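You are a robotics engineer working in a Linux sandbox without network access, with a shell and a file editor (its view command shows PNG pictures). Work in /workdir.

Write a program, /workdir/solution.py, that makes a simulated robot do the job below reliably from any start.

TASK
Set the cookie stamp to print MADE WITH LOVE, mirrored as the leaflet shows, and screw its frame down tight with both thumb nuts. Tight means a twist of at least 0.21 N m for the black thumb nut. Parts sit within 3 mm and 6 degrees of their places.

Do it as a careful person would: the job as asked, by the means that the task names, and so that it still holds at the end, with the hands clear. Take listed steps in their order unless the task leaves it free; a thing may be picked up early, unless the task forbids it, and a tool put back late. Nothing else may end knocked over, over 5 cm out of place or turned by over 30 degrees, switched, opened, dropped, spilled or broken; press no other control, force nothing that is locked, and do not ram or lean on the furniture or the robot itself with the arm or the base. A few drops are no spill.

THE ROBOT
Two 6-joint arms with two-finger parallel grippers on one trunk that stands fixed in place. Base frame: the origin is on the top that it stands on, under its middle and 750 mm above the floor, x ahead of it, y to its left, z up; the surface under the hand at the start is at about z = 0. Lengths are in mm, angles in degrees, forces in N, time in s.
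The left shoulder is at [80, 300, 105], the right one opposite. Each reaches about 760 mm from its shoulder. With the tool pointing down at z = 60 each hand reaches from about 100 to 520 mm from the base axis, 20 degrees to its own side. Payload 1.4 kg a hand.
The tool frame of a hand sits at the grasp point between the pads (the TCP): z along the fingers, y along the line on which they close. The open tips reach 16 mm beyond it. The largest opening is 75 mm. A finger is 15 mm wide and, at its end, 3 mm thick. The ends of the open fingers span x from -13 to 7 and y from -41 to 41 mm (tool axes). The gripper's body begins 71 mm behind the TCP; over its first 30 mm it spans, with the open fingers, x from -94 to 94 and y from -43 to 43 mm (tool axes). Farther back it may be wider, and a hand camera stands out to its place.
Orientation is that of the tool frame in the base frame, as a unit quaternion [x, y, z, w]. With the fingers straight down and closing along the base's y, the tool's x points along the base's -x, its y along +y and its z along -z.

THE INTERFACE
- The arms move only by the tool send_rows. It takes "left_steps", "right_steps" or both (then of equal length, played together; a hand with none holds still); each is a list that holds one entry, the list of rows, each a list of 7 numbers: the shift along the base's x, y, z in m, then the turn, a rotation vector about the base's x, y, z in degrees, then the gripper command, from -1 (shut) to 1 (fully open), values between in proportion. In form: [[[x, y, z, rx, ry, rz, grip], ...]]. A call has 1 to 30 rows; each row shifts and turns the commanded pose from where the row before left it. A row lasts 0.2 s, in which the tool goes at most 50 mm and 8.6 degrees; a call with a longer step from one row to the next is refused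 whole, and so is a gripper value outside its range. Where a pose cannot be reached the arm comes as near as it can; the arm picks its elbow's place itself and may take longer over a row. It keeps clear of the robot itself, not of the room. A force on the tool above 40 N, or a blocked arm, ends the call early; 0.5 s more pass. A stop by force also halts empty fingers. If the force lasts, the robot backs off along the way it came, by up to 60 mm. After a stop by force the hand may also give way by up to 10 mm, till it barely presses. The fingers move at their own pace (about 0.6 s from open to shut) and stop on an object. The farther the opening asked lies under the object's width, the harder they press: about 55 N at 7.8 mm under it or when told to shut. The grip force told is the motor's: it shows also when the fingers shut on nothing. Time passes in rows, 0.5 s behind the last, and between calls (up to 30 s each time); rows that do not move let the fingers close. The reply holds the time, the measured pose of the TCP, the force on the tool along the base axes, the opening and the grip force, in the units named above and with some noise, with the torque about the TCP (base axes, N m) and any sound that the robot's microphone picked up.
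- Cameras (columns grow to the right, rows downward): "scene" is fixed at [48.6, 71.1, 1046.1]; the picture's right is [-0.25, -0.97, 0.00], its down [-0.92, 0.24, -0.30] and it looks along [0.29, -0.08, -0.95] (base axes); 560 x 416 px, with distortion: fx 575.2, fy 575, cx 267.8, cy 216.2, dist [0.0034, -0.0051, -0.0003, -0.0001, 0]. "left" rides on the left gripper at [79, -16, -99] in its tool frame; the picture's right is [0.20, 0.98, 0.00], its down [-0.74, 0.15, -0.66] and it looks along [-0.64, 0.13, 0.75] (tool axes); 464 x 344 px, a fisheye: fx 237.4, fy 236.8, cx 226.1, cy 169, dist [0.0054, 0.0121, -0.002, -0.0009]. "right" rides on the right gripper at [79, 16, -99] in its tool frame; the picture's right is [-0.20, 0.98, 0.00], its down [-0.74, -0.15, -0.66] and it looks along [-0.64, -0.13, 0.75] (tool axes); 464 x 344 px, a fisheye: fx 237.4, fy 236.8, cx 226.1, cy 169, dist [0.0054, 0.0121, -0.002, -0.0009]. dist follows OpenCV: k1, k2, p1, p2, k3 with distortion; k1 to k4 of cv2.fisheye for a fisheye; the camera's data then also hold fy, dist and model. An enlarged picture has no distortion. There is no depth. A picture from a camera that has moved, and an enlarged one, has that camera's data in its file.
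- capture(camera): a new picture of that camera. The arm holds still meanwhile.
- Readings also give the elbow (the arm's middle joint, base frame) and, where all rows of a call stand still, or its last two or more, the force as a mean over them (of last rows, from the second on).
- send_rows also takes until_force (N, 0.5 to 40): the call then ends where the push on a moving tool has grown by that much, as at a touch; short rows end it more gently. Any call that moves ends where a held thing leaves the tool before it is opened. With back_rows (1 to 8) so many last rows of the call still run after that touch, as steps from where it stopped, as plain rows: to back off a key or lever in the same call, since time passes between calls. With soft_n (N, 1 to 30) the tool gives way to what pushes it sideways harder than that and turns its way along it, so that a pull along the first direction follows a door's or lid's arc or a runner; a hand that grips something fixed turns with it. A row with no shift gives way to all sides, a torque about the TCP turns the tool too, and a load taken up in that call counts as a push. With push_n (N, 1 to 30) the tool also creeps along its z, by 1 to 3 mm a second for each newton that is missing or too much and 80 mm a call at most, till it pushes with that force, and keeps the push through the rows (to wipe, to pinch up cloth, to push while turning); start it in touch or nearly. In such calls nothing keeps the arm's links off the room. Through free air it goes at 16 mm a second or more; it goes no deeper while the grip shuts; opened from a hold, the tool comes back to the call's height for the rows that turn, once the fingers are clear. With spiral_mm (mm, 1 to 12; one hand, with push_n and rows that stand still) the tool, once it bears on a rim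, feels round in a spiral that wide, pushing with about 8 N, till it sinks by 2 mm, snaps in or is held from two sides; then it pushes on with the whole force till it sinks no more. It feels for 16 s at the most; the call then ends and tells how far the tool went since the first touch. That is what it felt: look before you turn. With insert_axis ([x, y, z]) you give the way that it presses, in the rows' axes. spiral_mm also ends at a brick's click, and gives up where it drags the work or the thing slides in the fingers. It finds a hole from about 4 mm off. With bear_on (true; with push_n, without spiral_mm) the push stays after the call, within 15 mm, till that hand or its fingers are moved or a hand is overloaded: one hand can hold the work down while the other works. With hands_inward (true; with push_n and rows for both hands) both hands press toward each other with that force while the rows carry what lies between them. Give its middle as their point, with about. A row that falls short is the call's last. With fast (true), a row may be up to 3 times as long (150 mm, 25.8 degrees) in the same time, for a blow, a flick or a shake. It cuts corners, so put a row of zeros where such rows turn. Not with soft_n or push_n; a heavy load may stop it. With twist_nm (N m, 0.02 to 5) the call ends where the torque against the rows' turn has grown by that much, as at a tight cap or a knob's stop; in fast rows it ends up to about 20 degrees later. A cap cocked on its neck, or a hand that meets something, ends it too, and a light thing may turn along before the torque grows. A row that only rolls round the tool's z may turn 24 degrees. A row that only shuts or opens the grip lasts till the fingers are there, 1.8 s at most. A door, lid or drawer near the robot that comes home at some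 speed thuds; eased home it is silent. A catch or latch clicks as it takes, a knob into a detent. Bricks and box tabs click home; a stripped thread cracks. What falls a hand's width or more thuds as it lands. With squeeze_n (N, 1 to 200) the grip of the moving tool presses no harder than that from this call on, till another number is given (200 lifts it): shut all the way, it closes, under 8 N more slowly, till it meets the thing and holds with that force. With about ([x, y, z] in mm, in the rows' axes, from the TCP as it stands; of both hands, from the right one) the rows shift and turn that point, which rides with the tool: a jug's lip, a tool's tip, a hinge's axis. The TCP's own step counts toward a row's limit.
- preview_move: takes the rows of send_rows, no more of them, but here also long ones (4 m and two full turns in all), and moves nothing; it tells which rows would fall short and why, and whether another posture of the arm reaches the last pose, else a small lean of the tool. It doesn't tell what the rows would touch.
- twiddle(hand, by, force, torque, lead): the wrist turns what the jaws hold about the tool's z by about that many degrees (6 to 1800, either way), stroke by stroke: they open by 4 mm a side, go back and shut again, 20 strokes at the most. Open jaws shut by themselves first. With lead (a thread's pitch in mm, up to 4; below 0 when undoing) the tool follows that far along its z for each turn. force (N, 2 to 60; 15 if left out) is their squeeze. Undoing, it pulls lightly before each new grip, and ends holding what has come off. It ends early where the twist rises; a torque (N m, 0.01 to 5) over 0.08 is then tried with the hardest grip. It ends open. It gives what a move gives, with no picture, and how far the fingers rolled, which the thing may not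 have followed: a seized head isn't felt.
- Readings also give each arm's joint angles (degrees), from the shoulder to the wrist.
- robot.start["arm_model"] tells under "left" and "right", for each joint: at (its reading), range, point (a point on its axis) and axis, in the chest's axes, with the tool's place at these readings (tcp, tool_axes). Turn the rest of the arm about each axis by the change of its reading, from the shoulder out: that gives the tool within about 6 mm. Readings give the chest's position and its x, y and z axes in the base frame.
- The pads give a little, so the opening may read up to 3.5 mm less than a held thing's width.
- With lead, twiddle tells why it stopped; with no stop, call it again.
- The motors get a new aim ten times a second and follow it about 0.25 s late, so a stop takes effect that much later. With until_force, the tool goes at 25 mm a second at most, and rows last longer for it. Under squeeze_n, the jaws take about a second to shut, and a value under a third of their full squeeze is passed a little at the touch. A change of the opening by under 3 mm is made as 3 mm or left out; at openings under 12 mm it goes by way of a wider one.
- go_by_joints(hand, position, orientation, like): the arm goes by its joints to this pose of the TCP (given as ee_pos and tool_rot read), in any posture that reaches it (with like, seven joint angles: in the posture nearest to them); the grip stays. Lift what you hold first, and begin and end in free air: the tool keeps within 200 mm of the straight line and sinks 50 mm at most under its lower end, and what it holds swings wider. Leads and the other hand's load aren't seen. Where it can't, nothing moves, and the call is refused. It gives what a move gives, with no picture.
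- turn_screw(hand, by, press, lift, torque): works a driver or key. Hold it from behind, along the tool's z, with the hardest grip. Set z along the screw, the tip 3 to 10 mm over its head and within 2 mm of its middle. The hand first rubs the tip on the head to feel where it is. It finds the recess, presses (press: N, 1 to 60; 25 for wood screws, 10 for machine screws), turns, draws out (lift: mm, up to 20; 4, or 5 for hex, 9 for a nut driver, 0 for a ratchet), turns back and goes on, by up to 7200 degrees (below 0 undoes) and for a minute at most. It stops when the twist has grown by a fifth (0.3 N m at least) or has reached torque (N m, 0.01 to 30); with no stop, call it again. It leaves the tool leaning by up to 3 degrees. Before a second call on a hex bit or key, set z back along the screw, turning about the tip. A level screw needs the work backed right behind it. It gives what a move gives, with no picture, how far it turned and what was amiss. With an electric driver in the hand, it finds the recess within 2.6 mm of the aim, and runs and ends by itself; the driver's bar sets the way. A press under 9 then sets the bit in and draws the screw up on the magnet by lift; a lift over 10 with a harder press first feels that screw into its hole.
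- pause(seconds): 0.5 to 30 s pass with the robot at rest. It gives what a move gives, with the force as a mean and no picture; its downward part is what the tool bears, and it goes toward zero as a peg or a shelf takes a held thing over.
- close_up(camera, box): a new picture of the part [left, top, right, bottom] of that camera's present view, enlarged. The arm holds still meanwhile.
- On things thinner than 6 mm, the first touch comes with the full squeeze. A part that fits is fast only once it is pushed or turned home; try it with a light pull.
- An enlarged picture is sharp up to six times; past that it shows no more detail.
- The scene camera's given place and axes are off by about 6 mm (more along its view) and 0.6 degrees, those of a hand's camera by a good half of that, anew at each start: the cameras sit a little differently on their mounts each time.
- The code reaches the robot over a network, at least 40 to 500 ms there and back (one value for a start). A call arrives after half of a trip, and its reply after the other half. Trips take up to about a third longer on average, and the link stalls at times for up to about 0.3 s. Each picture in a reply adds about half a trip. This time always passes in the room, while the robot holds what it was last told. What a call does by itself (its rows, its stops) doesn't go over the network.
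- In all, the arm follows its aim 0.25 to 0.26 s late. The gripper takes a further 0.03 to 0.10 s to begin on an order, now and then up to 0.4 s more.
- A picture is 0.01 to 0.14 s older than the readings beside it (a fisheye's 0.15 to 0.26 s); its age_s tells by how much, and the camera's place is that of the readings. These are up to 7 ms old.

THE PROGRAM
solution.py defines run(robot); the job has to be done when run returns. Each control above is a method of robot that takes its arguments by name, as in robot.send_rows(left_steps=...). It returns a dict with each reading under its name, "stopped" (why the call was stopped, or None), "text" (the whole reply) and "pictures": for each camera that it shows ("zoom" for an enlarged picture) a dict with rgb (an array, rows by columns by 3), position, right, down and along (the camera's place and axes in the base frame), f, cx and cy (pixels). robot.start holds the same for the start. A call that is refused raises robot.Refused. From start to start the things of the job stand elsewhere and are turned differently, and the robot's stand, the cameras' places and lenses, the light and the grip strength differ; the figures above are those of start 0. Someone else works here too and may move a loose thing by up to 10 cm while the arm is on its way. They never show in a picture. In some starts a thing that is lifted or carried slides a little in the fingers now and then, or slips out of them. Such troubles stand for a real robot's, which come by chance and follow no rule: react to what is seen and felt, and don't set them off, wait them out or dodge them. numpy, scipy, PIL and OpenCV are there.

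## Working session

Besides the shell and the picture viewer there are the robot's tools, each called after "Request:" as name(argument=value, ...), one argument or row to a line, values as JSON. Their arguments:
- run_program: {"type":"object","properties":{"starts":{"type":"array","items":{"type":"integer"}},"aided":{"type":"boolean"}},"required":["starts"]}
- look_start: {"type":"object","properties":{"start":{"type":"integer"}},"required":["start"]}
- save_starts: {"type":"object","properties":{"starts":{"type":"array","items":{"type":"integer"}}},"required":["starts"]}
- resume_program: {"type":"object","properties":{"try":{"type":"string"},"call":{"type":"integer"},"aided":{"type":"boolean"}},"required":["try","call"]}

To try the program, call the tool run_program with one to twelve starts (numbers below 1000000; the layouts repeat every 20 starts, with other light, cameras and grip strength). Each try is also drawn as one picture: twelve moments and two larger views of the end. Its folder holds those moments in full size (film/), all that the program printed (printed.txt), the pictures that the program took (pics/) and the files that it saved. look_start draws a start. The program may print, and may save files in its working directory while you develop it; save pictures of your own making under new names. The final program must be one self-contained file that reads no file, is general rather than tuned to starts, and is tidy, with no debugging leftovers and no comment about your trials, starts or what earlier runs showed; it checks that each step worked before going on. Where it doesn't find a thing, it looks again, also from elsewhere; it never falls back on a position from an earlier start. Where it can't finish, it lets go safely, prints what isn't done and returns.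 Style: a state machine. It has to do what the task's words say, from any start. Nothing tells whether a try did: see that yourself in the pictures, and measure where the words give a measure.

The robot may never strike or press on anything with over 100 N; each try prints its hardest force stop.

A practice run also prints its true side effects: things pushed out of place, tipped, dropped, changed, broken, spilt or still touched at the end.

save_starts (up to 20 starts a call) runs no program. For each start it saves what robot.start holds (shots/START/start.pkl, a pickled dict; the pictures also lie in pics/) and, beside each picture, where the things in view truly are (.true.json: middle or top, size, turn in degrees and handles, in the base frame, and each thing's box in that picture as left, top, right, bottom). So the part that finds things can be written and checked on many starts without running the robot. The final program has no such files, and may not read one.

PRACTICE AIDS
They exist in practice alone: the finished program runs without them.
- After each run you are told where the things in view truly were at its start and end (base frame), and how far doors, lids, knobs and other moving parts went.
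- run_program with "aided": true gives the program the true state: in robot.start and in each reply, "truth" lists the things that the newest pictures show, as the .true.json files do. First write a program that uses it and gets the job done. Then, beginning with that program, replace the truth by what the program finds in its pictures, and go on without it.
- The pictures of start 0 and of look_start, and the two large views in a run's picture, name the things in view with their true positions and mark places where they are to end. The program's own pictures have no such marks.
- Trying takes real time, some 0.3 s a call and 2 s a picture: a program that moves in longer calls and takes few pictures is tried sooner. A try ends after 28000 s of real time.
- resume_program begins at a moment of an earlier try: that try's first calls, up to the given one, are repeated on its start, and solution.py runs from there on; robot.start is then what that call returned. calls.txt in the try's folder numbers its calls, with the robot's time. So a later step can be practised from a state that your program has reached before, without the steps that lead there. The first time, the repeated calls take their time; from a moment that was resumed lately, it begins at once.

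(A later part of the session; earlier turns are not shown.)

Request:
run_program(
  starts=[4,28,11,14,16,38,19,26,32,10,13,15],
  aided=false,
)

```text
start 4: the program ran to its end; ended at 2196 s after 1032 calls; force stops 0; side effects: none; picture: runs/018_start4/film.png
truly, at the start (base frame, mm): cookie stamp block middle [378.0, -101.0, 22.0], turned -91.0 degrees; letter m tile middle [344.0, 233.0, 16.0], turned -41.0 degrees; letter a tile middle [294.0, 159.0, 12.0], turned 160.0 degrees; letter d tile middle [345.0, 353.0, 9.0], turned -114.0 degrees; letter e tile middle [439.0, 286.0, 16.0], turned 22.0 degrees; letter m tile middle [444.0, 126.0, 16.0], turned 12.0 degrees; letter i tile middle [390.0, 136.0, 16.0], turned 98.0 degrees; letter t tile middle [384.0, 188.0, 16.0], turned -131.0 degrees; letter h tile middle [384.0, 36.0, 12.0], turned -18.0 degrees; letter l tile middle [328.0, 273.0, 16.0], turned -45.0 degrees; letter o tile middle [495.0, 277.0, 12.0], turned 106.0 degrees; letter v tile middle [293.0, 115.0, 12.0], turned -178.0 degrees; letter e tile middle [299.0, 335.0, 12.0], turned -63.0 degrees; fluted stamp frame middle [435.0, -365.0, 21.0], turned -87.0 degrees; black thumb nut middle [301.0, -368.0, 18.0], turned 153.0 degrees; black thumb nut middle [346.0, -436.0, 18.0], turned 28.0 degrees
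truly, at the end (base frame, mm): cookie stamp block middle [378.0, -102.0, 22.0], turned -91.0 degrees; letter m tile middle [411.0, -135.0, 31.0], turned -91.0 degrees; letter a tile middle [412.0, -114.0, 31.0], turned -91.0 degrees; letter d tile middle [412.0, -92.0, 31.0], turned -91.0 degrees; letter e tile middle [345.0, -68.0, 31.0], turned -91.0 degrees; letter m tile middle [377.0, -134.0, 31.0], turned 89.0 degrees; letter i tile middle [378.0, -112.0, 31.0], turned 89.0 degrees; letter t tile middle [378.0, -91.0, 31.0], turned -91.0 degrees; letter h tile middle [378.0, -70.0, 31.0], turned -91.0 degrees; letter l tile middle [343.0, -133.0, 31.0], turned -91.0 degrees; letter o tile middle [344.0, -111.0, 31.0], turned 89.0 degrees; letter v tile middle [344.0, -91.0, 31.0], turned -91.0 degrees; letter e tile middle [412.0, -71.0, 31.0], turned -91.0 degrees; fluted stamp frame middle [379.0, -102.0, 39.0], turned 89.0 degrees; black thumb nut middle [380.0, -10.0, 39.0], turned 67.0 degrees; black thumb nut middle [376.0, -194.0, 39.0], turned -79.0 degrees
283 The tile E is on the block.
364 The tile A is on the block.
458 The tile M is on the block.
471 Setback: the tile with its letter hidden needs another grasp.
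678 The tile D is on the block.
723 The tile H is on the block.
785 The tile T is on the block.
838 The tile I is on the block.
899 The tile M is on the block.
949 The tile E is on the block.
1033 The tile V is on the block.
1131 The tile O is on the block.
1185 The tile L is on the block.
1250 The frame is on the block.
1337 The thumb nut is on the block.
1536 Setback: the thumb nut is not where it was.
1675 The thumb nut is on the block.
2044 The thumb nut is tight.
2179 The thumb nut is tight.
2196 The stamp is set and screwed down.

start 28: the program ran to its end; ended at 1982 s after 897 calls; force stops 0; side effects: none; picture: runs/018_start28/film.png
truly, at the start (base frame, mm): cookie stamp block middle [311.0, 5.0, 22.0], turned -166.0 degrees; letter m tile middle [497.0, 244.0, 12.0], turned -150.0 degrees; letter a tile middle [345.0, 334.0, 16.0], turned -90.0 degrees; letter d tile middle [515.0, 322.0, 9.0], turned 173.0 degrees; letter e tile middle [343.0, 401.0, 16.0], turned 25.0 degrees; letter m tile middle [364.0, 108.0, 8.0], turned 173.0 degrees; letter i tile middle [420.0, 137.0, 12.0], turned -179.0 degrees; letter t tile middle [456.0, 279.0, 16.0], turned 140.0 degrees; letter h tile middle [335.0, 228.0, 16.0], turned 48.0 degrees; letter l tile middle [443.0, 386.0, 16.0], turned -22.0 degrees; letter o tile middle [394.0, 298.0, 16.0], turned -134.0 degrees; letter v tile middle [495.0, 157.0, 12.0], turned 31.0 degrees; letter e tile middle [292.0, 350.0, 12.0], turned 70.0 degrees; fluted stamp frame middle [428.0, -285.0, 21.0], turned -96.0 degrees; black thumb nut middle [284.0, -209.0, 8.0], turned -109.0 degrees; black thumb nut middle [339.0, -323.0, 18.0], turned 94.0 degrees
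truly, at the end (base frame, mm): cookie stamp block middle [311.0, 6.0, 22.0], turned -166.0 degrees; letter m tile middle [288.0, -35.0, 31.0], turned -166.0 degrees; letter a tile middle [309.0, -29.0, 31.0], turned -166.0 degrees; letter d tile middle [330.0, -24.0, 31.0], turned -166.0 degrees; letter e tile middle [335.0, 47.0, 31.0], turned -166.0 degrees; letter m tile middle [280.0, -2.0, 31.0], turned 14.0 degrees; letter i tile middle [301.0, 4.0, 31.0], turned 14.0 degrees; letter t tile middle [321.0, 9.0, 31.0], turned -166.0 degrees; letter h tile middle [342.0, 14.0, 31.0], turned 14.0 degrees; letter l tile middle [272.0, 31.0, 31.0], turned -166.0 degrees; letter o tile middle [293.0, 37.0, 31.0], turned -166.0 degrees; letter v tile middle [313.0, 42.0, 31.0], turned -166.0 degrees; letter e tile middle [351.0, -19.0, 31.0], turned -166.0 degrees; fluted stamp frame middle [310.0, 5.0, 39.0], turned -166.0 degrees; black thumb nut middle [400.0, 28.0, 39.0], turned 27.0 degrees; black thumb nut middle [222.0, -16.0, 39.0], turned 172.0 degrees
277 The tile E is on the block.
328 The tile A is on the block.
380 The tile M is on the block.
625 The tile D is on the block.
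680 The tile H is on the block.
721 The tile T is on the block.
810 The tile I is on the block.
825 Setback: the tile with its letter hidden needs another grasp.
920 Setback: row 1 steps farther than a row can; nothing moved.
1000 The tile M is on the block.
1048 The tile E is on the block.
1109 The tile V is on the block.
1156 The tile O is on the block.
1205 The tile L is on the block.
1269 The frame is on the block.
1314 The thumb nut is on the block.
1591 The thumb nut is tight.
1652 The thumb nut is on the block.
1963 The thumb nut is tight.
1982 The stamp is set and screwed down.

start 11: the program ran to its end; ended at 1970 s after 944 calls; force stops 0; side effects: none; picture: runs/018_start11/film.png
truly, at the start (base frame, mm): cookie stamp block middle [379.0, -41.0, 22.0], turned -86.0 degrees; letter m tile middle [300.0, 384.0, 12.0], turned -165.0 degrees; letter a tile middle [442.0, 322.0, 16.0], turned -178.0 degrees; letter d tile middle [276.0, 310.0, 9.0], turned -157.0 degrees; letter e tile middle [345.0, 333.0, 16.0], turned -90.0 degrees; letter m tile middle [398.0, 228.0, 16.0], turned 86.0 degrees; letter i tile middle [447.0, 384.0, 12.0], turned -52.0 degrees; letter t tile middle [461.0, 234.0, 16.0], turned -62.0 degrees; letter h tile middle [354.0, 398.0, 12.0], turned -130.0 degrees; letter l tile middle [330.0, 221.0, 16.0], turned 51.0 degrees; letter o tile middle [352.0, 282.0, 16.0], turned -126.0 degrees; letter v tile middle [390.0, 116.0, 16.0], turned 46.0 degrees; letter e tile middle [489.0, 85.0, 12.0], turned -159.0 degrees; fluted stamp frame middle [432.0, -315.0, 21.0], turned -90.0 degrees; black thumb nut middle [281.0, -192.0, 8.0], turned -93.0 degrees; black thumb nut middle [307.0, -325.0,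 18.0], turned -6.0 degrees
truly, at the end (base frame, mm): cookie stamp block middle [379.0, -41.0, 22.0], turned -86.0 degrees; letter m tile middle [414.0, -71.0, 31.0], turned -86.0 degrees; letter a tile middle [413.0, -50.0, 31.0], turned -87.0 degrees; letter d tile middle [412.0, -28.0, 31.0], turned -87.0 degrees; letter e tile middle [410.0, -7.0, 31.0], turned -86.0 degrees; letter m tile middle [380.0, -73.0, 31.0], turned 94.0 degrees; letter i tile middle [379.0, -52.0, 31.0], turned -87.0 degrees; letter t tile middle [378.0, -30.0, 31.0], turned -87.0 degrees; letter h tile middle [377.0, -9.0, 31.0], turned 94.0 degrees; letter l tile middle [346.0, -75.0, 31.0], turned -86.0 degrees; letter o tile middle [345.0, -54.0, 31.0], turned 93.0 degrees; letter v tile middle [344.0, -32.0, 31.0], turned -86.0 degrees; letter e tile middle [343.0, -11.0, 31.0], turned -86.0 degrees; fluted stamp frame middle [379.0, -42.0, 39.0], turned 94.0 degrees; black thumb nut middle [384.0, -133.0, 39.0], turned -72.0 degrees; black thumb nut middle [373.0, 51.0, 39.0], turned -133.0 degrees
318 The tile E is on the block.
410 The tile A is on the block.
516 The tile M is on the block.
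648 The tile D is on the block.
701 The tile H is on the block.
760 The tile T is on the block.
804 The tile I is on the block.
847 The tile M is on the block.
946 The tile E is on the block.
1008 The tile V is on the block.
1049 The tile O is on the block.
1100 The tile L is on the block.
1168 The frame is on the block.
1224 The thumb nut is on the block.
1520 Setback: the thumb nut does not get tight.
1603 The thumb nut is tight.
1644 The thumb nut is on the block.
1953 The thumb nut is tight.
1970 The stamp is set and screwed down.

start 14: the program ran to its end; ended at 1900 s after 749 calls; force stops 0; side effects: none; picture: runs/018_start14/film.png
truly, at the start (base frame, mm): cookie stamp block middle [255.0, -109.0, 22.0], turned -15.0 degrees; letter m tile middle [248.0, 252.0, 12.0], turned -1.0 degrees; letter a tile middle [295.0, 234.0, 16.0], turned -90.0 degrees; letter d tile middle [394.0, 184.0, 16.0], turned -118.0 degrees; letter e tile middle [258.0, 334.0, 12.0], turned -5.0 degrees; letter m tile middle [274.0, 291.0, 16.0], turned 73.0 degrees; letter i tile middle [474.0, 296.0, 8.0], turned 101.0 degrees; letter t tile middle [403.0, 140.0, 16.0], turned -53.0 degrees; letter h tile middle [242.0, 201.0, 12.0], turned -65.0 degrees; letter l tile middle [358.0, 34.0, 12.0], turned 151.0 degrees; letter o tile middle [346.0, 103.0, 16.0], turned 102.0 degrees; letter v tile middle [313.0, 36.0, 12.0], turned -146.0 degrees; letter e tile middle [282.0, 100.0, 16.0], turned -85.0 degrees; fluted stamp frame middle [359.0, -365.0, 21.0], turned -81.0 degrees; black thumb nut middle [258.0, -319.0, 18.0], turned -72.0 degrees; black thumb nut middle [232.0, -384.0, 18.0], turned 8.0 degrees
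truly, at the end (base frame, mm): cookie stamp block middle [255.0, -109.0, 22.0], turned -15.0 degrees; letter m tile middle [286.0, -118.0, 31.0], turned 164.0 degrees; letter a tile middle [274.0, -80.0, 31.0], turned -15.0 degrees; letter d tile middle [254.0, -74.0, 31.0], turned -15.0 degrees; letter e tile middle [233.0, -68.0, 31.0], turned -16.0 degrees; letter m tile middle [295.0, -85.0, 31.0], turned -16.0 degrees; letter i tile middle [474.0, 296.0, 8.0], turned 101.0 degrees; letter t tile middle [245.0, -106.0, 31.0], turned -16.0 degrees; letter h tile middle [224.0, -101.0, 31.0], turned -16.0 degrees; letter l tile middle [358.0, 34.0, 12.0], turned 151.0 degrees; letter o tile middle [346.0, 103.0, 16.0], turned 102.0 degrees; letter v tile middle [313.0, 36.0, 12.0], turned -146.0 degrees; letter e tile middle [282.0, 100.0, 16.0], turned -85.0 degrees; fluted stamp frame middle [359.0, -365.0, 21.0], turned -81.0 degrees; black thumb nut middle [258.0, -319.0, 18.0], turned -72.0 degrees; black thumb nut middle [232.0, -384.0, 18.0], turned 8.0 degrees
120 Setback: the left arm could not be calibrated.
248 Setback: the left arm could not be calibrated.
577 The tile E is on the block.
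634 The tile D is on the block.
685 The tile A is on the block.
789 The tile M is on the block.
842 The tile H is on the block.
972 The tile T is on the block.
1079 The tile M is on the block.
1900 Not done: tile I in row 2, tile E in row 3, tile V in row 3, tile O in row 3, tile L in row 3, the frame, a thumb nut, a thumb nut.

start 16: the program ran to its end; ended at 2346 s after 1011 calls; force stops 0; side effects: none; picture: runs/018_start16/film.png
truly, at the start (base frame, mm): cookie stamp block middle [412.0, -10.0, 22.0], turned -85.0 degrees; letter m tile middle [329.0, 273.0, 16.0], turned -112.0 degrees; letter a tile middle [377.0, 340.0, 16.0], turned -113.0 degrees; letter d tile middle [496.0, 200.0, 12.0], turned -85.0 degrees; letter e tile middle [294.0, 375.0, 12.0], turned 20.0 degrees; letter m tile middle [350.0, 137.0, 12.0], turned -144.0 degrees; letter i tile middle [293.0, 164.0, 12.0], turned -178.0 degrees; letter t tile middle [421.0, 230.0, 16.0], turned 133.0 degrees; letter h tile middle [495.0, 306.0, 12.0], turned -10.0 degrees; letter l tile middle [335.0, 179.0, 16.0], turned -11.0 degrees; letter o tile middle [488.0, 444.0, 12.0], turned -159.0 degrees; letter v tile middle [363.0, 385.0, 16.0], turned -177.0 degrees; letter e tile middle [376.0, 205.0, 16.0], turned 5.0 degrees; fluted stamp frame middle [498.0, -314.0, 20.0], turned 22.0 degrees; black thumb nut middle [299.0, -139.0, 10.0], turned 90.0 degrees; black thumb nut middle [313.0, -337.0, 18.0], turned 43.0 degrees
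truly, at the end (base frame, mm): cookie stamp block middle [414.0, -10.0, 22.0], turned -85.0 degrees; letter m tile middle [450.0, -39.0, 31.0], turned -85.0 degrees; letter a tile middle [448.0, -18.0, 31.0], turned -85.0 degrees; letter d tile middle [446.0, 3.0, 31.0], turned -85.0 degrees; letter e tile middle [444.0, 25.0, 31.0], turned -85.0 degrees; letter m tile middle [416.0, -42.0, 31.0], turned 95.0 degrees; letter i tile middle [414.0, -21.0, 31.0], turned -85.0 degrees; letter t tile middle [412.0, 0.0, 31.0], turned -85.0 degrees; letter h tile middle [410.0, 22.0, 31.0], turned -85.0 degrees; letter l tile middle [383.0, -45.0, 31.0], turned -85.0 degrees; letter o tile middle [381.0, -24.0, 31.0], turned 95.0 degrees; letter v tile middle [379.0, -2.0, 31.0], turned -85.0 degrees; letter e tile middle [376.0, 19.0, 31.0], turned -85.0 degrees; fluted stamp frame middle [413.0, -11.0, 39.0], turned 96.0 degrees; black thumb nut middle [405.0, 81.0, 39.0], turned -124.0 degrees; black thumb nut middle [422.0, -102.0, 39.0], turned -43.0 degrees
291 The tile E is on the block.
342 The tile D is on the block.
465 The tile A is on the block.
577 The tile M is on the block.
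634 The tile H is on the block.
788 The tile T is on the block.
839 The tile I is on the block.
893 The tile M is on the block.
957 The tile E is on the block.
1053 The tile V is on the block.
1105 The tile O is on the block.
1150 The tile L is on the block.
1196 Setback: the right arm stopped in row 7 (right hand): the held thing left the tool.
1198 The frame has slipped out of the fingers.
1283 The frame is on the block.
1337 The thumb nut is on the block.
1796 The thumb nut is tight.
1855 The thumb nut is on the block.
2199 Setback: the thumb nut is not where it was.
2260 Setback: the thumb nut is not where it was.
2325 The thumb nut is tight.
2346 The stamp is set and screwed down.

start 38: the program ran to its end; ended at 2452 s after 1027 calls; force stops 0; side effects: none; picture: runs/018_start38/film.png
truly, at the start (base frame, mm): cookie stamp block middle [351.0, -44.0, 22.0], turned 13.0 degrees; letter m tile middle [415.0, 243.0, 16.0], turned 44.0 degrees; letter a tile middle [394.0, 300.0, 16.0], turned -159.0 degrees; letter d tile middle [436.0, 176.0, 16.0], turned -64.0 degrees; letter e tile middle [324.0, 337.0, 16.0], turned 139.0 degrees; letter m tile middle [493.0, 365.0, 12.0], turned 10.0 degrees; letter i tile middle [509.0, 225.0, 9.0], turned 3.0 degrees; letter t tile middle [394.0, 175.0, 16.0], turned -44.0 degrees; letter h tile middle [292.0, 109.0, 12.0], turned 129.0 degrees; letter l tile middle [389.0, 86.0, 12.0], turned 34.0 degrees; letter o tile middle [323.0, 167.0, 16.0], turned -145.0 degrees; letter v tile middle [294.0, 222.0, 12.0], turned 66.0 degrees; letter e tile middle [392.0, 383.0, 12.0], turned 160.0 degrees; fluted stamp frame middle [503.0, -357.0, 20.0], turned 168.0 degrees; black thumb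 nut middle [313.0, -273.0, 18.0], turned 40.0 degrees; black thumb nut middle [298.0, -214.0, 13.0], turned -81.0 degrees
truly, at the end (base frame, mm): cookie stamp block middle [350.0, -45.0, 22.0], turned 13.0 degrees; letter m tile middle [326.0, -85.0, 31.0], turned -167.0 degrees; letter a tile middle [347.0, -80.0, 31.0], turned -167.0 degrees; letter d tile middle [369.0, -76.0, 31.0], turned -167.0 degrees; letter e tile middle [389.0, -71.0, 31.0], turned -167.0 degrees; letter m tile middle [319.0, -52.0, 31.0], turned 13.0 degrees; letter i tile middle [340.0, -47.0, 31.0], turned 13.0 degrees; letter t tile middle [360.0, -42.0, 31.0], turned -167.0 degrees; letter h tile middle [382.0, -38.0, 31.0], turned -167.0 degrees; letter l tile middle [311.0, -19.0, 31.0], turned -167.0 degrees; letter o tile middle [332.0, -14.0, 31.0], turned -167.0 degrees; letter v tile middle [353.0, -9.0, 31.0], turned -167.0 degrees; letter e tile middle [374.0, -5.0, 31.0], turned -167.0 degrees; fluted stamp frame middle [349.0, -46.0, 39.0], turned -168.0 degrees; black thumb nut middle [260.0, -65.0, 39.0], turned 142.0 degrees; black thumb nut middle [440.0, -25.0, 39.0], turned 57.0 degrees
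292 The tile E is on the block.
364 The tile D is on the block.
418 The tile A is on the block.
475 The tile M is on the block.
543 The tile H is on the block.
592 The tile T is on the block.
817 The tile M is on the block.
1056 The tile I is on the block.
1112 The tile E is on the block.
1170 The tile V is on the block.
1236 The tile O is on the block.
1284 The tile L is on the block.
1353 The frame is on the block.
1363 Setback: the thumb nut needs another grasp.
1476 The thumb nut is on the block.
1768 The thumb nut is tight.
1812 The thumb nut is on the block.
1976 Setback: the fingers do not get around the thumb nut.
2251 Setback: the fingers do not get around the thumb nut.
2365 Setback: the fingers do not get around the thumb nut.
2438 The thumb nut is tight.
2452 The stamp is set and screwed down.

start 19: the program ran to its end; ended at 1990 s after 812 calls; force stops 0; side effects: none; picture: runs/018_start19/film.png
truly, at the start (base frame, mm): cookie stamp block middle [274.0, -131.0, 22.0], turned -170.0 degrees; letter m tile middle [344.0, 335.0, 12.0], turned 1.0 degrees; letter a tile middle [256.0, 225.0, 16.0], turned -63.0 degrees; letter d tile middle [307.0, 242.0, 16.0], turned -145.0 degrees; letter e tile middle [287.0, 293.0, 16.0], turned 60.0 degrees; letter m tile middle [445.0, 81.0, 12.0], turned -90.0 degrees; letter i tile middle [447.0, 221.0, 12.0], turned -100.0 degrees; letter t tile middle [445.0, 282.0, 12.0], turned 21.0 degrees; letter h tile middle [245.0, 333.0, 12.0], turned -93.0 degrees; letter l tile middle [440.0, 144.0, 12.0], turned 81.0 degrees; letter o tile middle [260.0, 157.0, 16.0], turned -8.0 degrees; letter v tile middle [424.0, 39.0, 12.0], turned 53.0 degrees; letter e tile middle [299.0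, 124.0, 16.0], turned 171.0 degrees; fluted stamp frame middle [382.0, -365.0, 21.0], turned -90.0 degrees; black thumb nut middle [292.0, -420.0, 18.0], turned 81.0 degrees; black thumb nut middle [243.0, -242.0, 12.0], turned 142.0 degrees
truly, at the end (base frame, mm): cookie stamp block middle [273.0, -131.0, 22.0], turned -170.0 degrees; letter m tile middle [246.0, -170.0, 31.0], turned -170.0 degrees; letter a tile middle [268.0, -166.0, 31.0], turned -170.0 degrees; letter d tile middle [289.0, -163.0, 31.0], turned -170.0 degrees; letter e tile middle [310.0, -159.0, 31.0], turned -170.0 degrees; letter m tile middle [241.0, -136.0, 31.0], turned 10.0 degrees; letter i tile middle [262.0, -132.0, 31.0], turned -170.0 degrees; letter t tile middle [283.0, -129.0, 31.0], turned -170.0 degrees; letter h tile middle [304.0, -126.0, 31.0], turned -170.0 degrees; letter o tile middle [256.0, -99.0, 31.0], turned -170.0 degrees; letter v tile middle [278.0, -96.0, 31.0], turned -170.0 degrees; fluted stamp frame middle [274.0, -131.0, 39.0], turned -170.0 degrees; black thumb nut middle [182.0, -147.0, 39.0], turned -9.0 degrees; black thumb nut middle [363.0, -115.0, 39.0], turned 109.0 degrees; stamp parts board middle [345.0, -365.0, 5.0], turned -90.0 degrees; yellow t-shirt middle [414.0, 472.0, 32.0], its own corners (two of the hem, then the upper outer ends) [[410.0, 551.0, 1.0], [418.0, 479.0, 1.0], [316.0, 423.0, 1.0], [491.0, 527.0, 1.0]], the middle of its top edge [392.0, 388.0, 5.0], 20% lying open
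293 The tile E is on the block.
394 The tile D is on the block.
455 The tile A is on the block.
564 The tile M is on the block.
626 The tile H is on the block.
692 The tile T is on the block.
752 The tile I is on the block.
834 The tile M is on the block.
892 The tile E is on the block.
915 Setback: the left arm does not reach the pose.
948 The tile V is on the block.
1006 The tile O is on the block.
1078 The tile L is on the block.
1160 The frame is on the block.
1208 The thumb nut is on the block.
1536 The thumb nut is tight.
1656 The thumb nut is on the block.
1978 The thumb nut is tight.
1990 The stamp is set and screwed down.

start 26: the program ran to its end; ended at 2123 s after 965 calls; force stops 0; side effects: none; picture: runs/018_start26/film.png
truly, at the start (base frame, mm): cookie stamp block middle [423.0, -56.0, 22.0], turned -99.0 degrees; letter m tile middle [338.0, 324.0, 16.0], turned -154.0 degrees; letter a tile middle [293.0, 297.0, 12.0], turned -135.0 degrees; letter d tile middle [523.0, 242.0, 8.0], turned 94.0 degrees; letter e tile middle [496.0, 349.0, 12.0], turned -131.0 degrees; letter m tile middle [455.0, 316.0, 16.0], turned -88.0 degrees; letter i tile middle [395.0, 235.0, 16.0], turned -90.0 degrees; letter t tile middle [432.0, 253.0, 16.0], turned 82.0 degrees; letter h tile middle [380.0, 196.0, 16.0], turned -78.0 degrees; letter l tile middle [490.0, 93.0, 12.0], turned -107.0 degrees; letter o tile middle [334.0, 153.0, 16.0], turned -142.0 degrees; letter v tile middle [334.0, 194.0, 16.0], turned -113.0 degrees; letter e tile middle [363.0, 384.0, 12.0], turned 88.0 degrees; fluted stamp frame middle [499.0, -344.0, 21.0], turned -3.0 degrees; black thumb nut middle [327.0, -231.0, 18.0], turned -10.0 degrees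; black thumb nut middle [294.0, -319.0, 12.0], turned -51.0 degrees
truly, at the end (base frame, mm): cookie stamp block middle [421.0, -53.0, 22.0], turned -97.0 degrees; letter m tile middle [451.0, -89.0, 31.0], turned -97.0 degrees; letter a tile middle [454.0, -68.0, 31.0], turned -97.0 degrees; letter d tile middle [456.0, -47.0, 31.0], turned -97.0 degrees; letter e tile middle [392.0, -17.0, 31.0], turned -97.0 degrees; letter m tile middle [417.0, -85.0, 31.0], turned 83.0 degrees; letter i tile middle [420.0, -64.0, 31.0], turned -97.0 degrees; letter t tile middle [423.0, -42.0, 31.0], turned -97.0 degrees; letter h tile middle [425.0, -21.0, 31.0], turned -97.0 degrees; letter l tile middle [384.0, -81.0, 31.0], turned -97.0 degrees; letter o tile middle [386.0, -60.0, 31.0], turned -97.0 degrees; letter v tile middle [389.0, -38.0, 31.0], turned -97.0 degrees; letter e tile middle [459.0, -25.0, 31.0], turned -97.0 degrees; fluted stamp frame middle [421.0, -54.0, 39.0], turned 83.0 degrees; black thumb nut middle [410.0, -144.0, 39.0], turned 66.0 degrees; black thumb nut middle [432.0, 38.0, 39.0], turned -146.0 degrees
287 The tile E is on the block.
380 The tile A is on the block.
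476 The tile M is on the block.
631 The tile D is on the block.
688 The tile H is on the block.
753 The tile T is on the block.
802 The tile I is on the block.
915 The tile M is on the block.
1013 The tile E is on the block.
1069 The tile V is on the block.
1130 The tile O is on the block.
1185 The tile L is on the block.
1245 Setback: the frame does not sit right.
1322 The frame is on the block.
1419 The thumb nut is on the block.
1722 The thumb nut is tight.
1772 The thumb nut is on the block.
2097 The thumb nut is tight.
2123 The stamp is set and screwed down.

start 32: the program ran to its end; ended at 1941 s after 936 calls; force stops 0; side effects: none; picture: runs/018_start32/film.png
truly, at the start (base frame, mm): cookie stamp block middle [395.0, 39.0, 22.0], turned -89.0 degrees; letter m tile middle [327.0, 325.0, 16.0], turned 44.0 degrees; letter a tile middle [351.0, 418.0, 16.0], turned 106.0 degrees; letter d tile middle [497.0, 218.0, 12.0], turned 7.0 degrees; letter e tile middle [442.0, 442.0, 16.0], turned -1.0 degrees; letter m tile middle [386.0, 327.0, 16.0], turned -110.0 degrees; letter i tile middle [294.0, 266.0, 12.0], turned 118.0 degrees; letter t tile middle [498.0, 343.0, 12.0], turned -128.0 degrees; letter h tile middle [278.0, 444.0, 9.0], turned -4.0 degrees; letter l tile middle [303.0, 186.0, 12.0], turned 100.0 degrees; letter o tile middle [516.0, 469.0, 9.0], turned 177.0 degrees; letter v tile middle [433.0, 327.0, 16.0], turned 34.0 degrees; letter e tile middle [440.0, 280.0, 16.0], turned -149.0 degrees; fluted stamp frame middle [438.0, -224.0, 21.0], turned -89.0 degrees; black thumb nut middle [287.0, -150.0, 11.0], turned 81.0 degrees; black thumb nut middle [350.0, -278.0, 18.0], turned -8.0 degrees
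truly, at the end (base frame, mm): cookie stamp block middle [394.0, 39.0, 22.0], turned -89.0 degrees; letter m tile middle [428.0, 8.0, 31.0], turned -89.0 degrees; letter a tile middle [428.0, 29.0, 31.0], turned -90.0 degrees; letter d tile middle [428.0, 51.0, 31.0], turned -89.0 degrees; letter e tile middle [360.0, 71.0, 31.0], turned -89.0 degrees; letter m tile middle [395.0, 7.0, 31.0], turned 91.0 degrees; letter i tile middle [394.0, 29.0, 31.0], turned 91.0 degrees; letter t tile middle [394.0, 50.0, 31.0], turned -89.0 degrees; letter h tile middle [394.0, 71.0, 31.0], turned -89.0 degrees; letter l tile middle [361.0, 7.0, 31.0], turned -89.0 degrees; letter o tile middle [360.0, 28.0, 31.0], turned -89.0 degrees; letter v tile middle [360.0, 50.0, 31.0], turned -89.0 degrees; letter e tile middle [427.0, 72.0, 31.0], turned -89.0 degrees; fluted stamp frame middle [394.0, 39.0, 39.0], turned -89.0 degrees; black thumb nut middle [393.0, 131.0, 39.0], turned 42.0 degrees; black thumb nut middle [395.0, -53.0, 39.0], turned -79.0 degrees
270 The tile E is on the block.
313 The tile D is on the block.
365 The tile A is on the block.
408 The tile M is on the block.
508 The tile T is on the block.
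564 The tile I is on the block.
616 The tile M is on the block.
714 The tile H is on the block.
752 The tile E is on the block.
798 The tile V is on the block.
937 The tile L is on the block.
1093 The tile O is on the block.
1194 The frame is on the block.
1234 The thumb nut is on the block.
1501 The thumb nut is tight.
1632 The thumb nut is on the block.
1921 The thumb nut is tight.
1941 The stamp is set and screwed down.

start 10: the program ran to its end; ended at 1775 s after 834 calls; force stops 0; side effects: none; picture: runs/018_start10/film.png
truly, at the start (base frame, mm): cookie stamp block middle [371.0, -91.0, 22.0], turned -41.0 degrees; letter m tile middle [387.0, 211.0, 16.0], turned -36.0 degrees; letter a tile middle [326.0, 203.0, 16.0], turned -18.0 degrees; letter d tile middle [294.0, 101.0, 12.0], turned -130.0 degrees; letter e tile middle [478.0, 168.0, 16.0], turned 8.0 degrees; letter m tile middle [384.0, 168.0, 16.0], turned 22.0 degrees; letter i tile middle [486.0, 321.0, 12.0], turned -72.0 degrees; letter t tile middle [425.0, 163.0, 16.0], turned 78.0 degrees; letter h tile middle [415.0, 117.0, 16.0], turned 101.0 degrees; letter l tile middle [333.0, 255.0, 16.0], turned -50.0 degrees; letter o tile middle [437.0, 256.0, 16.0], turned -44.0 degrees; letter v tile middle [445.0, 59.0, 16.0], turned -84.0 degrees; letter e tile middle [488.0, 105.0, 16.0], turned -117.0 degrees; fluted stamp frame middle [430.0, -359.0, 21.0], turned -87.0 degrees; black thumb nut middle [320.0, -265.0, 18.0], turned 85.0 degrees; black thumb nut middle [317.0, -439.0, 18.0], turned 154.0 degrees
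truly, at the end (base frame, mm): cookie stamp block middle [371.0, -93.0, 22.0], turned -43.0 degrees; letter m tile middle [418.0, -90.0, 31.0], turned -43.0 degrees; letter a tile middle [402.0, -75.0, 31.0], turned -43.0 degrees; letter d tile middle [387.0, -61.0, 31.0], turned -42.0 degrees; letter e tile middle [371.0, -46.0, 31.0], turned -43.0 degrees; letter m tile middle [395.0, -115.0, 31.0], turned 138.0 degrees; letter i tile middle [379.0, -100.0, 31.0], turned -43.0 degrees; letter t tile middle [363.0, -85.0, 31.0], turned -43.0 degrees; letter h tile middle [347.0, -71.0, 31.0], turned 137.0 degrees; letter l tile middle [372.0, -139.0, 31.0], turned -43.0 degrees; letter o tile middle [356.0, -125.0, 31.0], turned -43.0 degrees; letter v tile middle [340.0, -110.0, 31.0], turned -43.0 degrees; letter e tile middle [324.0, -96.0, 31.0], turned -42.0 degrees; fluted stamp frame middle [371.0, -92.0, 39.0], turned -43.0 degrees; black thumb nut middle [439.0, -155.0, 39.0], turned -31.0 degrees; black thumb nut middle [304.0, -31.0, 39.0], turned 177.0 degrees
247 The tile E is on the block.
305 The tile D is on the block.
407 The tile A is on the block.
453 The tile M is on the block.
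498 The tile H is on the block.
570 The tile T is on the block.
633 The tile I is on the block.
746 The tile M is on the block.
793 The tile E is on the block.
834 The tile V is on the block.
885 The tile O is on the block.
990 The tile L is on the block.
1057 The frame is on the block.
1101 The thumb nut is on the block.
1390 The thumb nut is tight.
1431 The thumb nut is on the block.
1760 The thumb nut is tight.
1775 The stamp is set and screwed down.

start 13: the program ran to its end; ended at 1444 s after 634 calls; force stops 0; side effects: none; picture: runs/018_start13/film.png
truly, at the start (base frame, mm): cookie stamp block middle [282.0, -136.0, 22.0], turned 17.0 degrees; letter m tile middle [272.0, 21.0, 16.0], turned 171.0 degrees; letter a tile middle [293.0, 216.0, 16.0], turned 79.0 degrees; letter d tile middle [444.0, 248.0, 12.0], turned 98.0 degrees; letter e tile middle [297.0, 147.0, 16.0], turned 66.0 degrees; letter m tile middle [403.0, 100.0, 16.0], turned -138.0 degrees; letter i tile middle [244.0, 186.0, 12.0], turned 72.0 degrees; letter t tile middle [359.0, 80.0, 16.0], turned -15.0 degrees; letter h tile middle [445.0, 18.0, 12.0], turned 4.0 degrees; letter l tile middle [250.0, 284.0, 12.0], turned -6.0 degrees; letter o tile middle [406.0, 246.0, 16.0], turned 141.0 degrees; letter v tile middle [445.0, 175.0, 12.0], turned -39.0 degrees; letter e tile middle [295.0, 86.0, 16.0], turned -90.0 degrees; fluted stamp frame middle [384.0, -403.0, 21.0], turned -89.0 degrees; black thumb nut middle [277.0, -394.0, 18.0], turned -178.0 degrees; black thumb nut middle [271.0, -308.0, 18.0], turned 150.0 degrees
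truly, at the end (base frame, mm): cookie stamp block middle [282.0, -136.0, 22.0], turned 17.0 degrees; letter m tile middle [251.0, -146.0, 31.0], turned 17.0 degrees; letter a tile middle [281.0, -172.0, 31.0], turned -163.0 degrees; letter d tile middle [302.0, -165.0, 31.0], turned -163.0 degrees; letter e tile middle [302.0, -93.0, 31.0], turned -164.0 degrees; letter m tile middle [261.0, -178.0, 31.0], turned -163.0 degrees; letter i tile middle [271.0, -139.0, 31.0], turned 17.0 degrees; letter t tile middle [292.0, -133.0, 31.0], turned -163.0 degrees; letter h tile middle [312.0, -126.0, 31.0], turned 17.0 degrees; letter l tile middle [241.0, -112.0, 31.0], turned -163.0 degrees; letter o tile middle [261.0, -106.0, 31.0], turned -163.0 degrees; letter v tile middle [445.0, 175.0, 12.0], turned -39.0 degrees; letter e tile middle [322.0, -159.0, 31.0], turned -163.0 degrees; fluted stamp frame middle [356.0, -389.0, 21.0], turned -88.0 degrees; black thumb nut middle [277.0, -394.0, 18.0], turned -178.0 degrees; black thumb nut middle [271.0, -308.0, 18.0], turned 150.0 degrees
262 The tile E is on the block.
360 The tile A is on the block.
419 The tile M is on the block.
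479 Setback: the tile D needs another grasp.
584 The tile D is on the block.
642 The tile H is on the block.
701 The tile T is on the block.
755 The tile I is on the block.
811 The tile M is on the block.
868 The tile E is on the block.
924 The tile O is on the block.
975 The tile L is on the block.
1444 Not done: tile V in row 3, the frame, a thumb nut, a thumb nut.

start 15: the program ran to its end; ended at 2054 s after 988 calls; force stops 0; side effects: none; picture: runs/018_start15/film.png
truly, at the start (base frame, mm): cookie stamp block middle [373.0, -160.0, 22.0], turned -80.0 degrees; letter m tile middle [494.0, 146.0, 12.0], turned -108.0 degrees; letter a tile middle [292.0, 88.0, 12.0], turned -103.0 degrees; letter d tile middle [347.0, 204.0, 16.0], turned 134.0 degrees; letter e tile middle [459.0, 286.0, 12.0], turned -149.0 degrees; letter m tile middle [456.0, -13.0, 12.0], turned -19.0 degrees; letter i tile middle [294.0, 149.0, 12.0], turned -124.0 degrees; letter t tile middle [395.0, 37.0, 16.0], turned -90.0 degrees; letter h tile middle [328.0, 41.0, 16.0], turned -121.0 degrees; letter l tile middle [333.0, 254.0, 16.0], turned -158.0 degrees; letter o tile middle [413.0, 187.0, 16.0], turned 83.0 degrees; letter v tile middle [459.0, 74.0, 16.0], turned 92.0 degrees; letter e tile middle [361.0, 121.0, 16.0], turned 178.0 degrees; fluted stamp frame middle [432.0, -415.0, 21.0], turned -90.0 degrees; black thumb nut middle [313.0, -458.0, 18.0], turned -59.0 degrees; black thumb nut middle [284.0, -315.0, 10.0], turned 147.0 degrees
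truly, at the end (base frame, mm): cookie stamp block middle [373.0, -161.0, 22.0], turned -80.0 degrees; letter m tile middle [412.0, -187.0, 31.0], turned -80.0 degrees; letter a tile middle [408.0, -166.0, 31.0], turned -80.0 degrees; letter d tile middle [405.0, -144.0, 31.0], turned -81.0 degrees; letter e tile middle [401.0, -124.0, 31.0], turned -81.0 degrees; letter m tile middle [378.0, -193.0, 31.0], turned 100.0 degrees; letter i tile middle [375.0, -172.0, 31.0], turned -81.0 degrees; letter t tile middle [371.0, -150.0, 31.0], turned -80.0 degrees; letter h tile middle [368.0, -129.0, 31.0], turned -80.0 degrees; letter l tile middle [345.0, -198.0, 31.0], turned -81.0 degrees; letter o tile middle [341.0, -177.0, 31.0], turned 100.0 degrees; letter v tile middle [337.0, -156.0, 31.0], turned -81.0 degrees; letter e tile middle [334.0, -135.0, 31.0], turned -81.0 degrees; fluted stamp frame middle [373.0, -160.0, 39.0], turned -81.0 degrees; black thumb nut middle [388.0, -252.0, 39.0], turned 86.0 degrees; black thumb nut middle [358.0, -70.0, 39.0], turned -70.0 degrees
328 The tile E is on the block.
420 The tile D is on the block.
464 The tile A is on the block.
557 The tile M is on the block.
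601 The tile H is on the block.
683 The tile T is on the block.
724 The tile I is on the block.
822 The tile M is on the block.
849 Setback: the fingers do not get around the tile E.
933 The tile E is on the block.
1030 The tile V is on the block.
1083 The tile O is on the block.
1179 The tile L is on the block.
1222 The frame is on the block.
1272 The thumb nut is on the block.
1677 The thumb nut is tight.
1737 The thumb nut is on the block.
2038 The thumb nut is tight.
2054 The stamp is set and screwed down.
```

```bash
cd /workdir
sort -k2 -n /tmp/mem.log | tail -1; for d in runs/018_start*; do tail -1 $d/log.txt | cut -c1-100; done; grep -E "PICK|things|>>" runs/018_start13/log.txt | cut -c1-420 | awk 'NR<=2 || /V/ || /things/' | head -30
```

```text
22:46:45 1439 0.72
[1775s c834] END cpu 33.511838808 real 3349.584122657776 rss 201
[1970s c944] END cpu 50.07887042 real 3593.2440860271454 rss 202
[1444s c634] END cpu 43.944185566 real 1771.252064704895 rss 210
[1900s c749] END cpu 83.449295645 real 2248.1520822048187 rss 208
[2054s c988] END cpu 46.098877785 real 3485.836127281189 rss 198
[2346s c1011] END cpu 51.509716499 real 4063.4481484889984 rss 196
[1990s c812] END cpu 38.821626568 real 3535.6140978336334 rss 200
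[2123s c965] END cpu 45.675054511 real 3660.4161338806152 rss 198
[1982s c896] END cpu 46.437836873 real 3401.0247333049774 rss 201
[1941s c936] END cpu 47.504883041 real 3443.7150008678436 rss 204
[2452s c1027] END cpu 54.785105461 real 3903.4226081371307 rss 208
[2196s c1032] END cpu 70.825584967 real 3952.912522792816 rss 206
[215s c104] things block[288, -138, 22] tray[354, 134, 4] leaflet[593, -52, 112]30 tile L[258, 286, 11] tile A[300, 217, 13] tile K[353, 233, 13] tile O[414, 246, 12] tile D[452, 247, 8] tile Y[403, 184, 12] tile V[453, 173, 7] tile M[410, 99, 12] tile T[366, 78, 14] tile E[302, 85, 14] tile E[305, 147, 14] tile I[251, 187, 10] tile M[278, 20, 14] tile F[402, 35, 13] tile H[453, 17, 8] board[351, -410, 5] frame[361, 
[215s c104] PICK tile E [301.9  85.5   1.7] 16 right (13.7, [-0.01, 0.19, -0.98]) cpu 16
[868s c388] PICK tile V [453.5 174.8  -5.3] inf left (13.7, [0.13, -0.1, -0.99]) cpu 21
[924s c414] PICK tile V [453.5 174.8  -5.3] inf left (13.7, [0.13, -0.1, -0.99]) cpu 22
[975s c437] PICK tile V [453.5 174.8  -5.3] inf left (13.7, [0.13, -0.1, -0.99]) cpu 22
[1030s c461] things block[285, -138, 23] tray[354, 134, 4] leaflet[593, -52, 112]30 tile L[245, -114, 32] tile A[284, -174, 32] tile O[266, -108, 32] tile D[305, -168, 32] tile M[263, -179, 32] tile T[295, -135, 32] tile E[325, -162, 32] tile E[307, -96, 32] tile I[274, -140, 32] tile M[254, -147, 32] tile H[316, -129, 32] board[351, -410, 5] frame[361, -396, 21] thumb nu[281, -400, 18] thumb nu[276, -312, 17] tile F
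[1030s c461] PICK tile V [452.7 174.3  -4.4] inf left (13.7, [0.13, -0.1, -0.99]) cpu 25
[1097s c485] things block[285, -138, 23] tray[354, 134, 4] leaflet[593, -52, 112]30 tile L[245, -114, 32] tile A[284, -174, 32] tile O[266, -108, 32] tile D[305, -168, 32] tile M[263, -179, 32] tile T[295, -135, 32] tile E[325, -162, 32] tile E[307, -96, 32] tile I[274, -140, 32] tile M[254, -147, 32] tile H[316, -129, 32] board[351, -410, 5] frame[361, -396, 21] thumb nu[281, -400, 18] thumb nu[276, -312, 17] tile F
[1156s c510] things block[285, -138, 23] tray[354, 134, 4] leaflet[593, -52, 112]30 tile L[245, -114, 32] tile A[284, -174, 32] tile O[266, -108, 32] tile D[305, -168, 32] tile M[263, -179, 32] tile T[295, -135, 32] tile E[325, -162, 32] tile E[307, -96, 32] tile I[274, -140, 32] tile M[254, -147, 32] tile H[316, -129, 32] board[351, -410, 5] frame[361, -396, 21] thumb nu[281, -400, 18] thumb nu[276, -312, 17] tile F
[1156s c510] PICK tile V [453.  174.6  -4.7] inf left (13.7, [0.12, -0.1, -0.99]) cpu 30
[1211s c534] things block[285, -138, 23] tray[354, 134, 4] leaflet[593, -52, 112]30 tile L[245, -114, 32] tile A[284, -174, 32] tile O[266, -108, 32] tile D[305, -168, 32] tile M[263, -179, 32] tile T[295, -135, 32] tile E[325, -162, 32] tile E[307, -96, 32] tile I[274, -140, 32] tile M[254, -147, 32] tile H[316, -129, 32] board[351, -410, 5] frame[361, -396, 21] thumb nu[281, -400, 18] thumb nu[276, -312, 17] tile F
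[1211s c534] PICK tile V [453.  174.4  -4.7] inf left (13.7, [0.13, -0.1, -0.99]) cpu 33
[1272s c559] things block[285, -138, 23] tray[354, 134, 4] leaflet[593, -52, 112]30 tile L[245, -114, 32] tile A[284, -174, 32] tile O[266, -108, 32] tile D[305, -168, 32] tile M[263, -179, 32] tile T[295, -135, 32] tile E[325, -162, 32] tile E[307, -96, 32] tile I[274, -140, 32] tile M[254, -147, 32] tile H[316, -129, 32] board[351, -410, 5] frame[361, -396, 21] thumb nu[281, -400, 18] thumb nu[276, -312, 17] tile F
[1272s c559] PICK tile V [453.2 174.5  -4.7] inf left (13.7, [0.13, -0.1, -0.99]) cpu 36
[1324s c583] things block[285, -138, 23] tray[354, 134, 4] leaflet[593, -52, 112]30 tile L[245, -114, 32] tile A[284, -174, 32] tile O[266, -108, 32] tile D[305, -168, 32] tile M[263, -179, 32] tile T[295, -135, 32] tile E[325, -162, 32] tile E[307, -96, 32] tile I[274, -140, 32] tile M[254, -147, 32] tile H[316, -129, 32] board[351, -410, 5] frame[361, -396, 21] thumb nu[281, -400, 18] thumb nu[276, -312, 17] tile F
[1324s c583] PICK tile V [452.9 174.3  -5.2] inf left (13.7, [0.13, -0.1, -0.99]) cpu 38
[1377s c607] things block[285, -138, 23] tray[354, 134, 4] leaflet[593, -52, 112]30 tile L[245, -114, 32] tile A[284, -174, 32] tile O[266, -108, 32] tile D[305, -168, 32] tile M[263, -179, 32] tile T[295, -135, 32] tile E[325, -162, 32] tile E[307, -96, 32] tile I[274, -140, 32] tile M[254, -147, 32] tile H[316, -129, 32] board[351, -410, 5] frame[361, -396, 21] thumb nu[281, -400, 18] thumb nu[276, -312, 17] tile F
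[1377s c607] PICK tile V [453.1 174.7  -4.8] inf left (13.7, [0.13, -0.1, -0.99]) cpu 41
[1438s c632] things block[285, -138, 23] tray[354, 134, 4] leaflet[593, -52, 112]30 tile L[245, -114, 32] tile A[284, -174, 32] tile O[266, -108, 32] tile D[305, -168, 32] tile M[263, -179, 32] tile T[295, -135, 32] tile E[325, -162, 32] tile E[307, -96, 32] tile I[274, -140, 32] tile M[254, -147, 32] tile H[316, -129, 32] board[351, -410, 5] frame[361, -396, 21] thumb nu[281, -400, 18] thumb nu[276, -312, 17] tile F
[1438s c632] PICK tile V [452.9 174.2  -5.1] inf left (13.7, [0.13, -0.1, -0.99]) cpu 44
[1438s c632] things block[285, -138, 23] tray[354, 134, 4] leaflet[593, -52, 112]30 tile L[245, -114, 32] tile A[284, -174, 32] tile O[266, -108, 32] tile D[305, -168, 32] tile M[263, -179, 32] tile T[295, -135, 32] tile E[325, -162, 32] tile E[307, -96, 32] tile I[274, -140, 32] tile M[254, -147, 32] tile H[316, -129, 32] board[351, -410, 5] frame[361, -396, 21] thumb nu[281, -400, 18] thumb nu[276, -312, 17]
[1444s c634] >> Not done: tile V in row 3, the frame, a thumb nut, a thumb nut.
```

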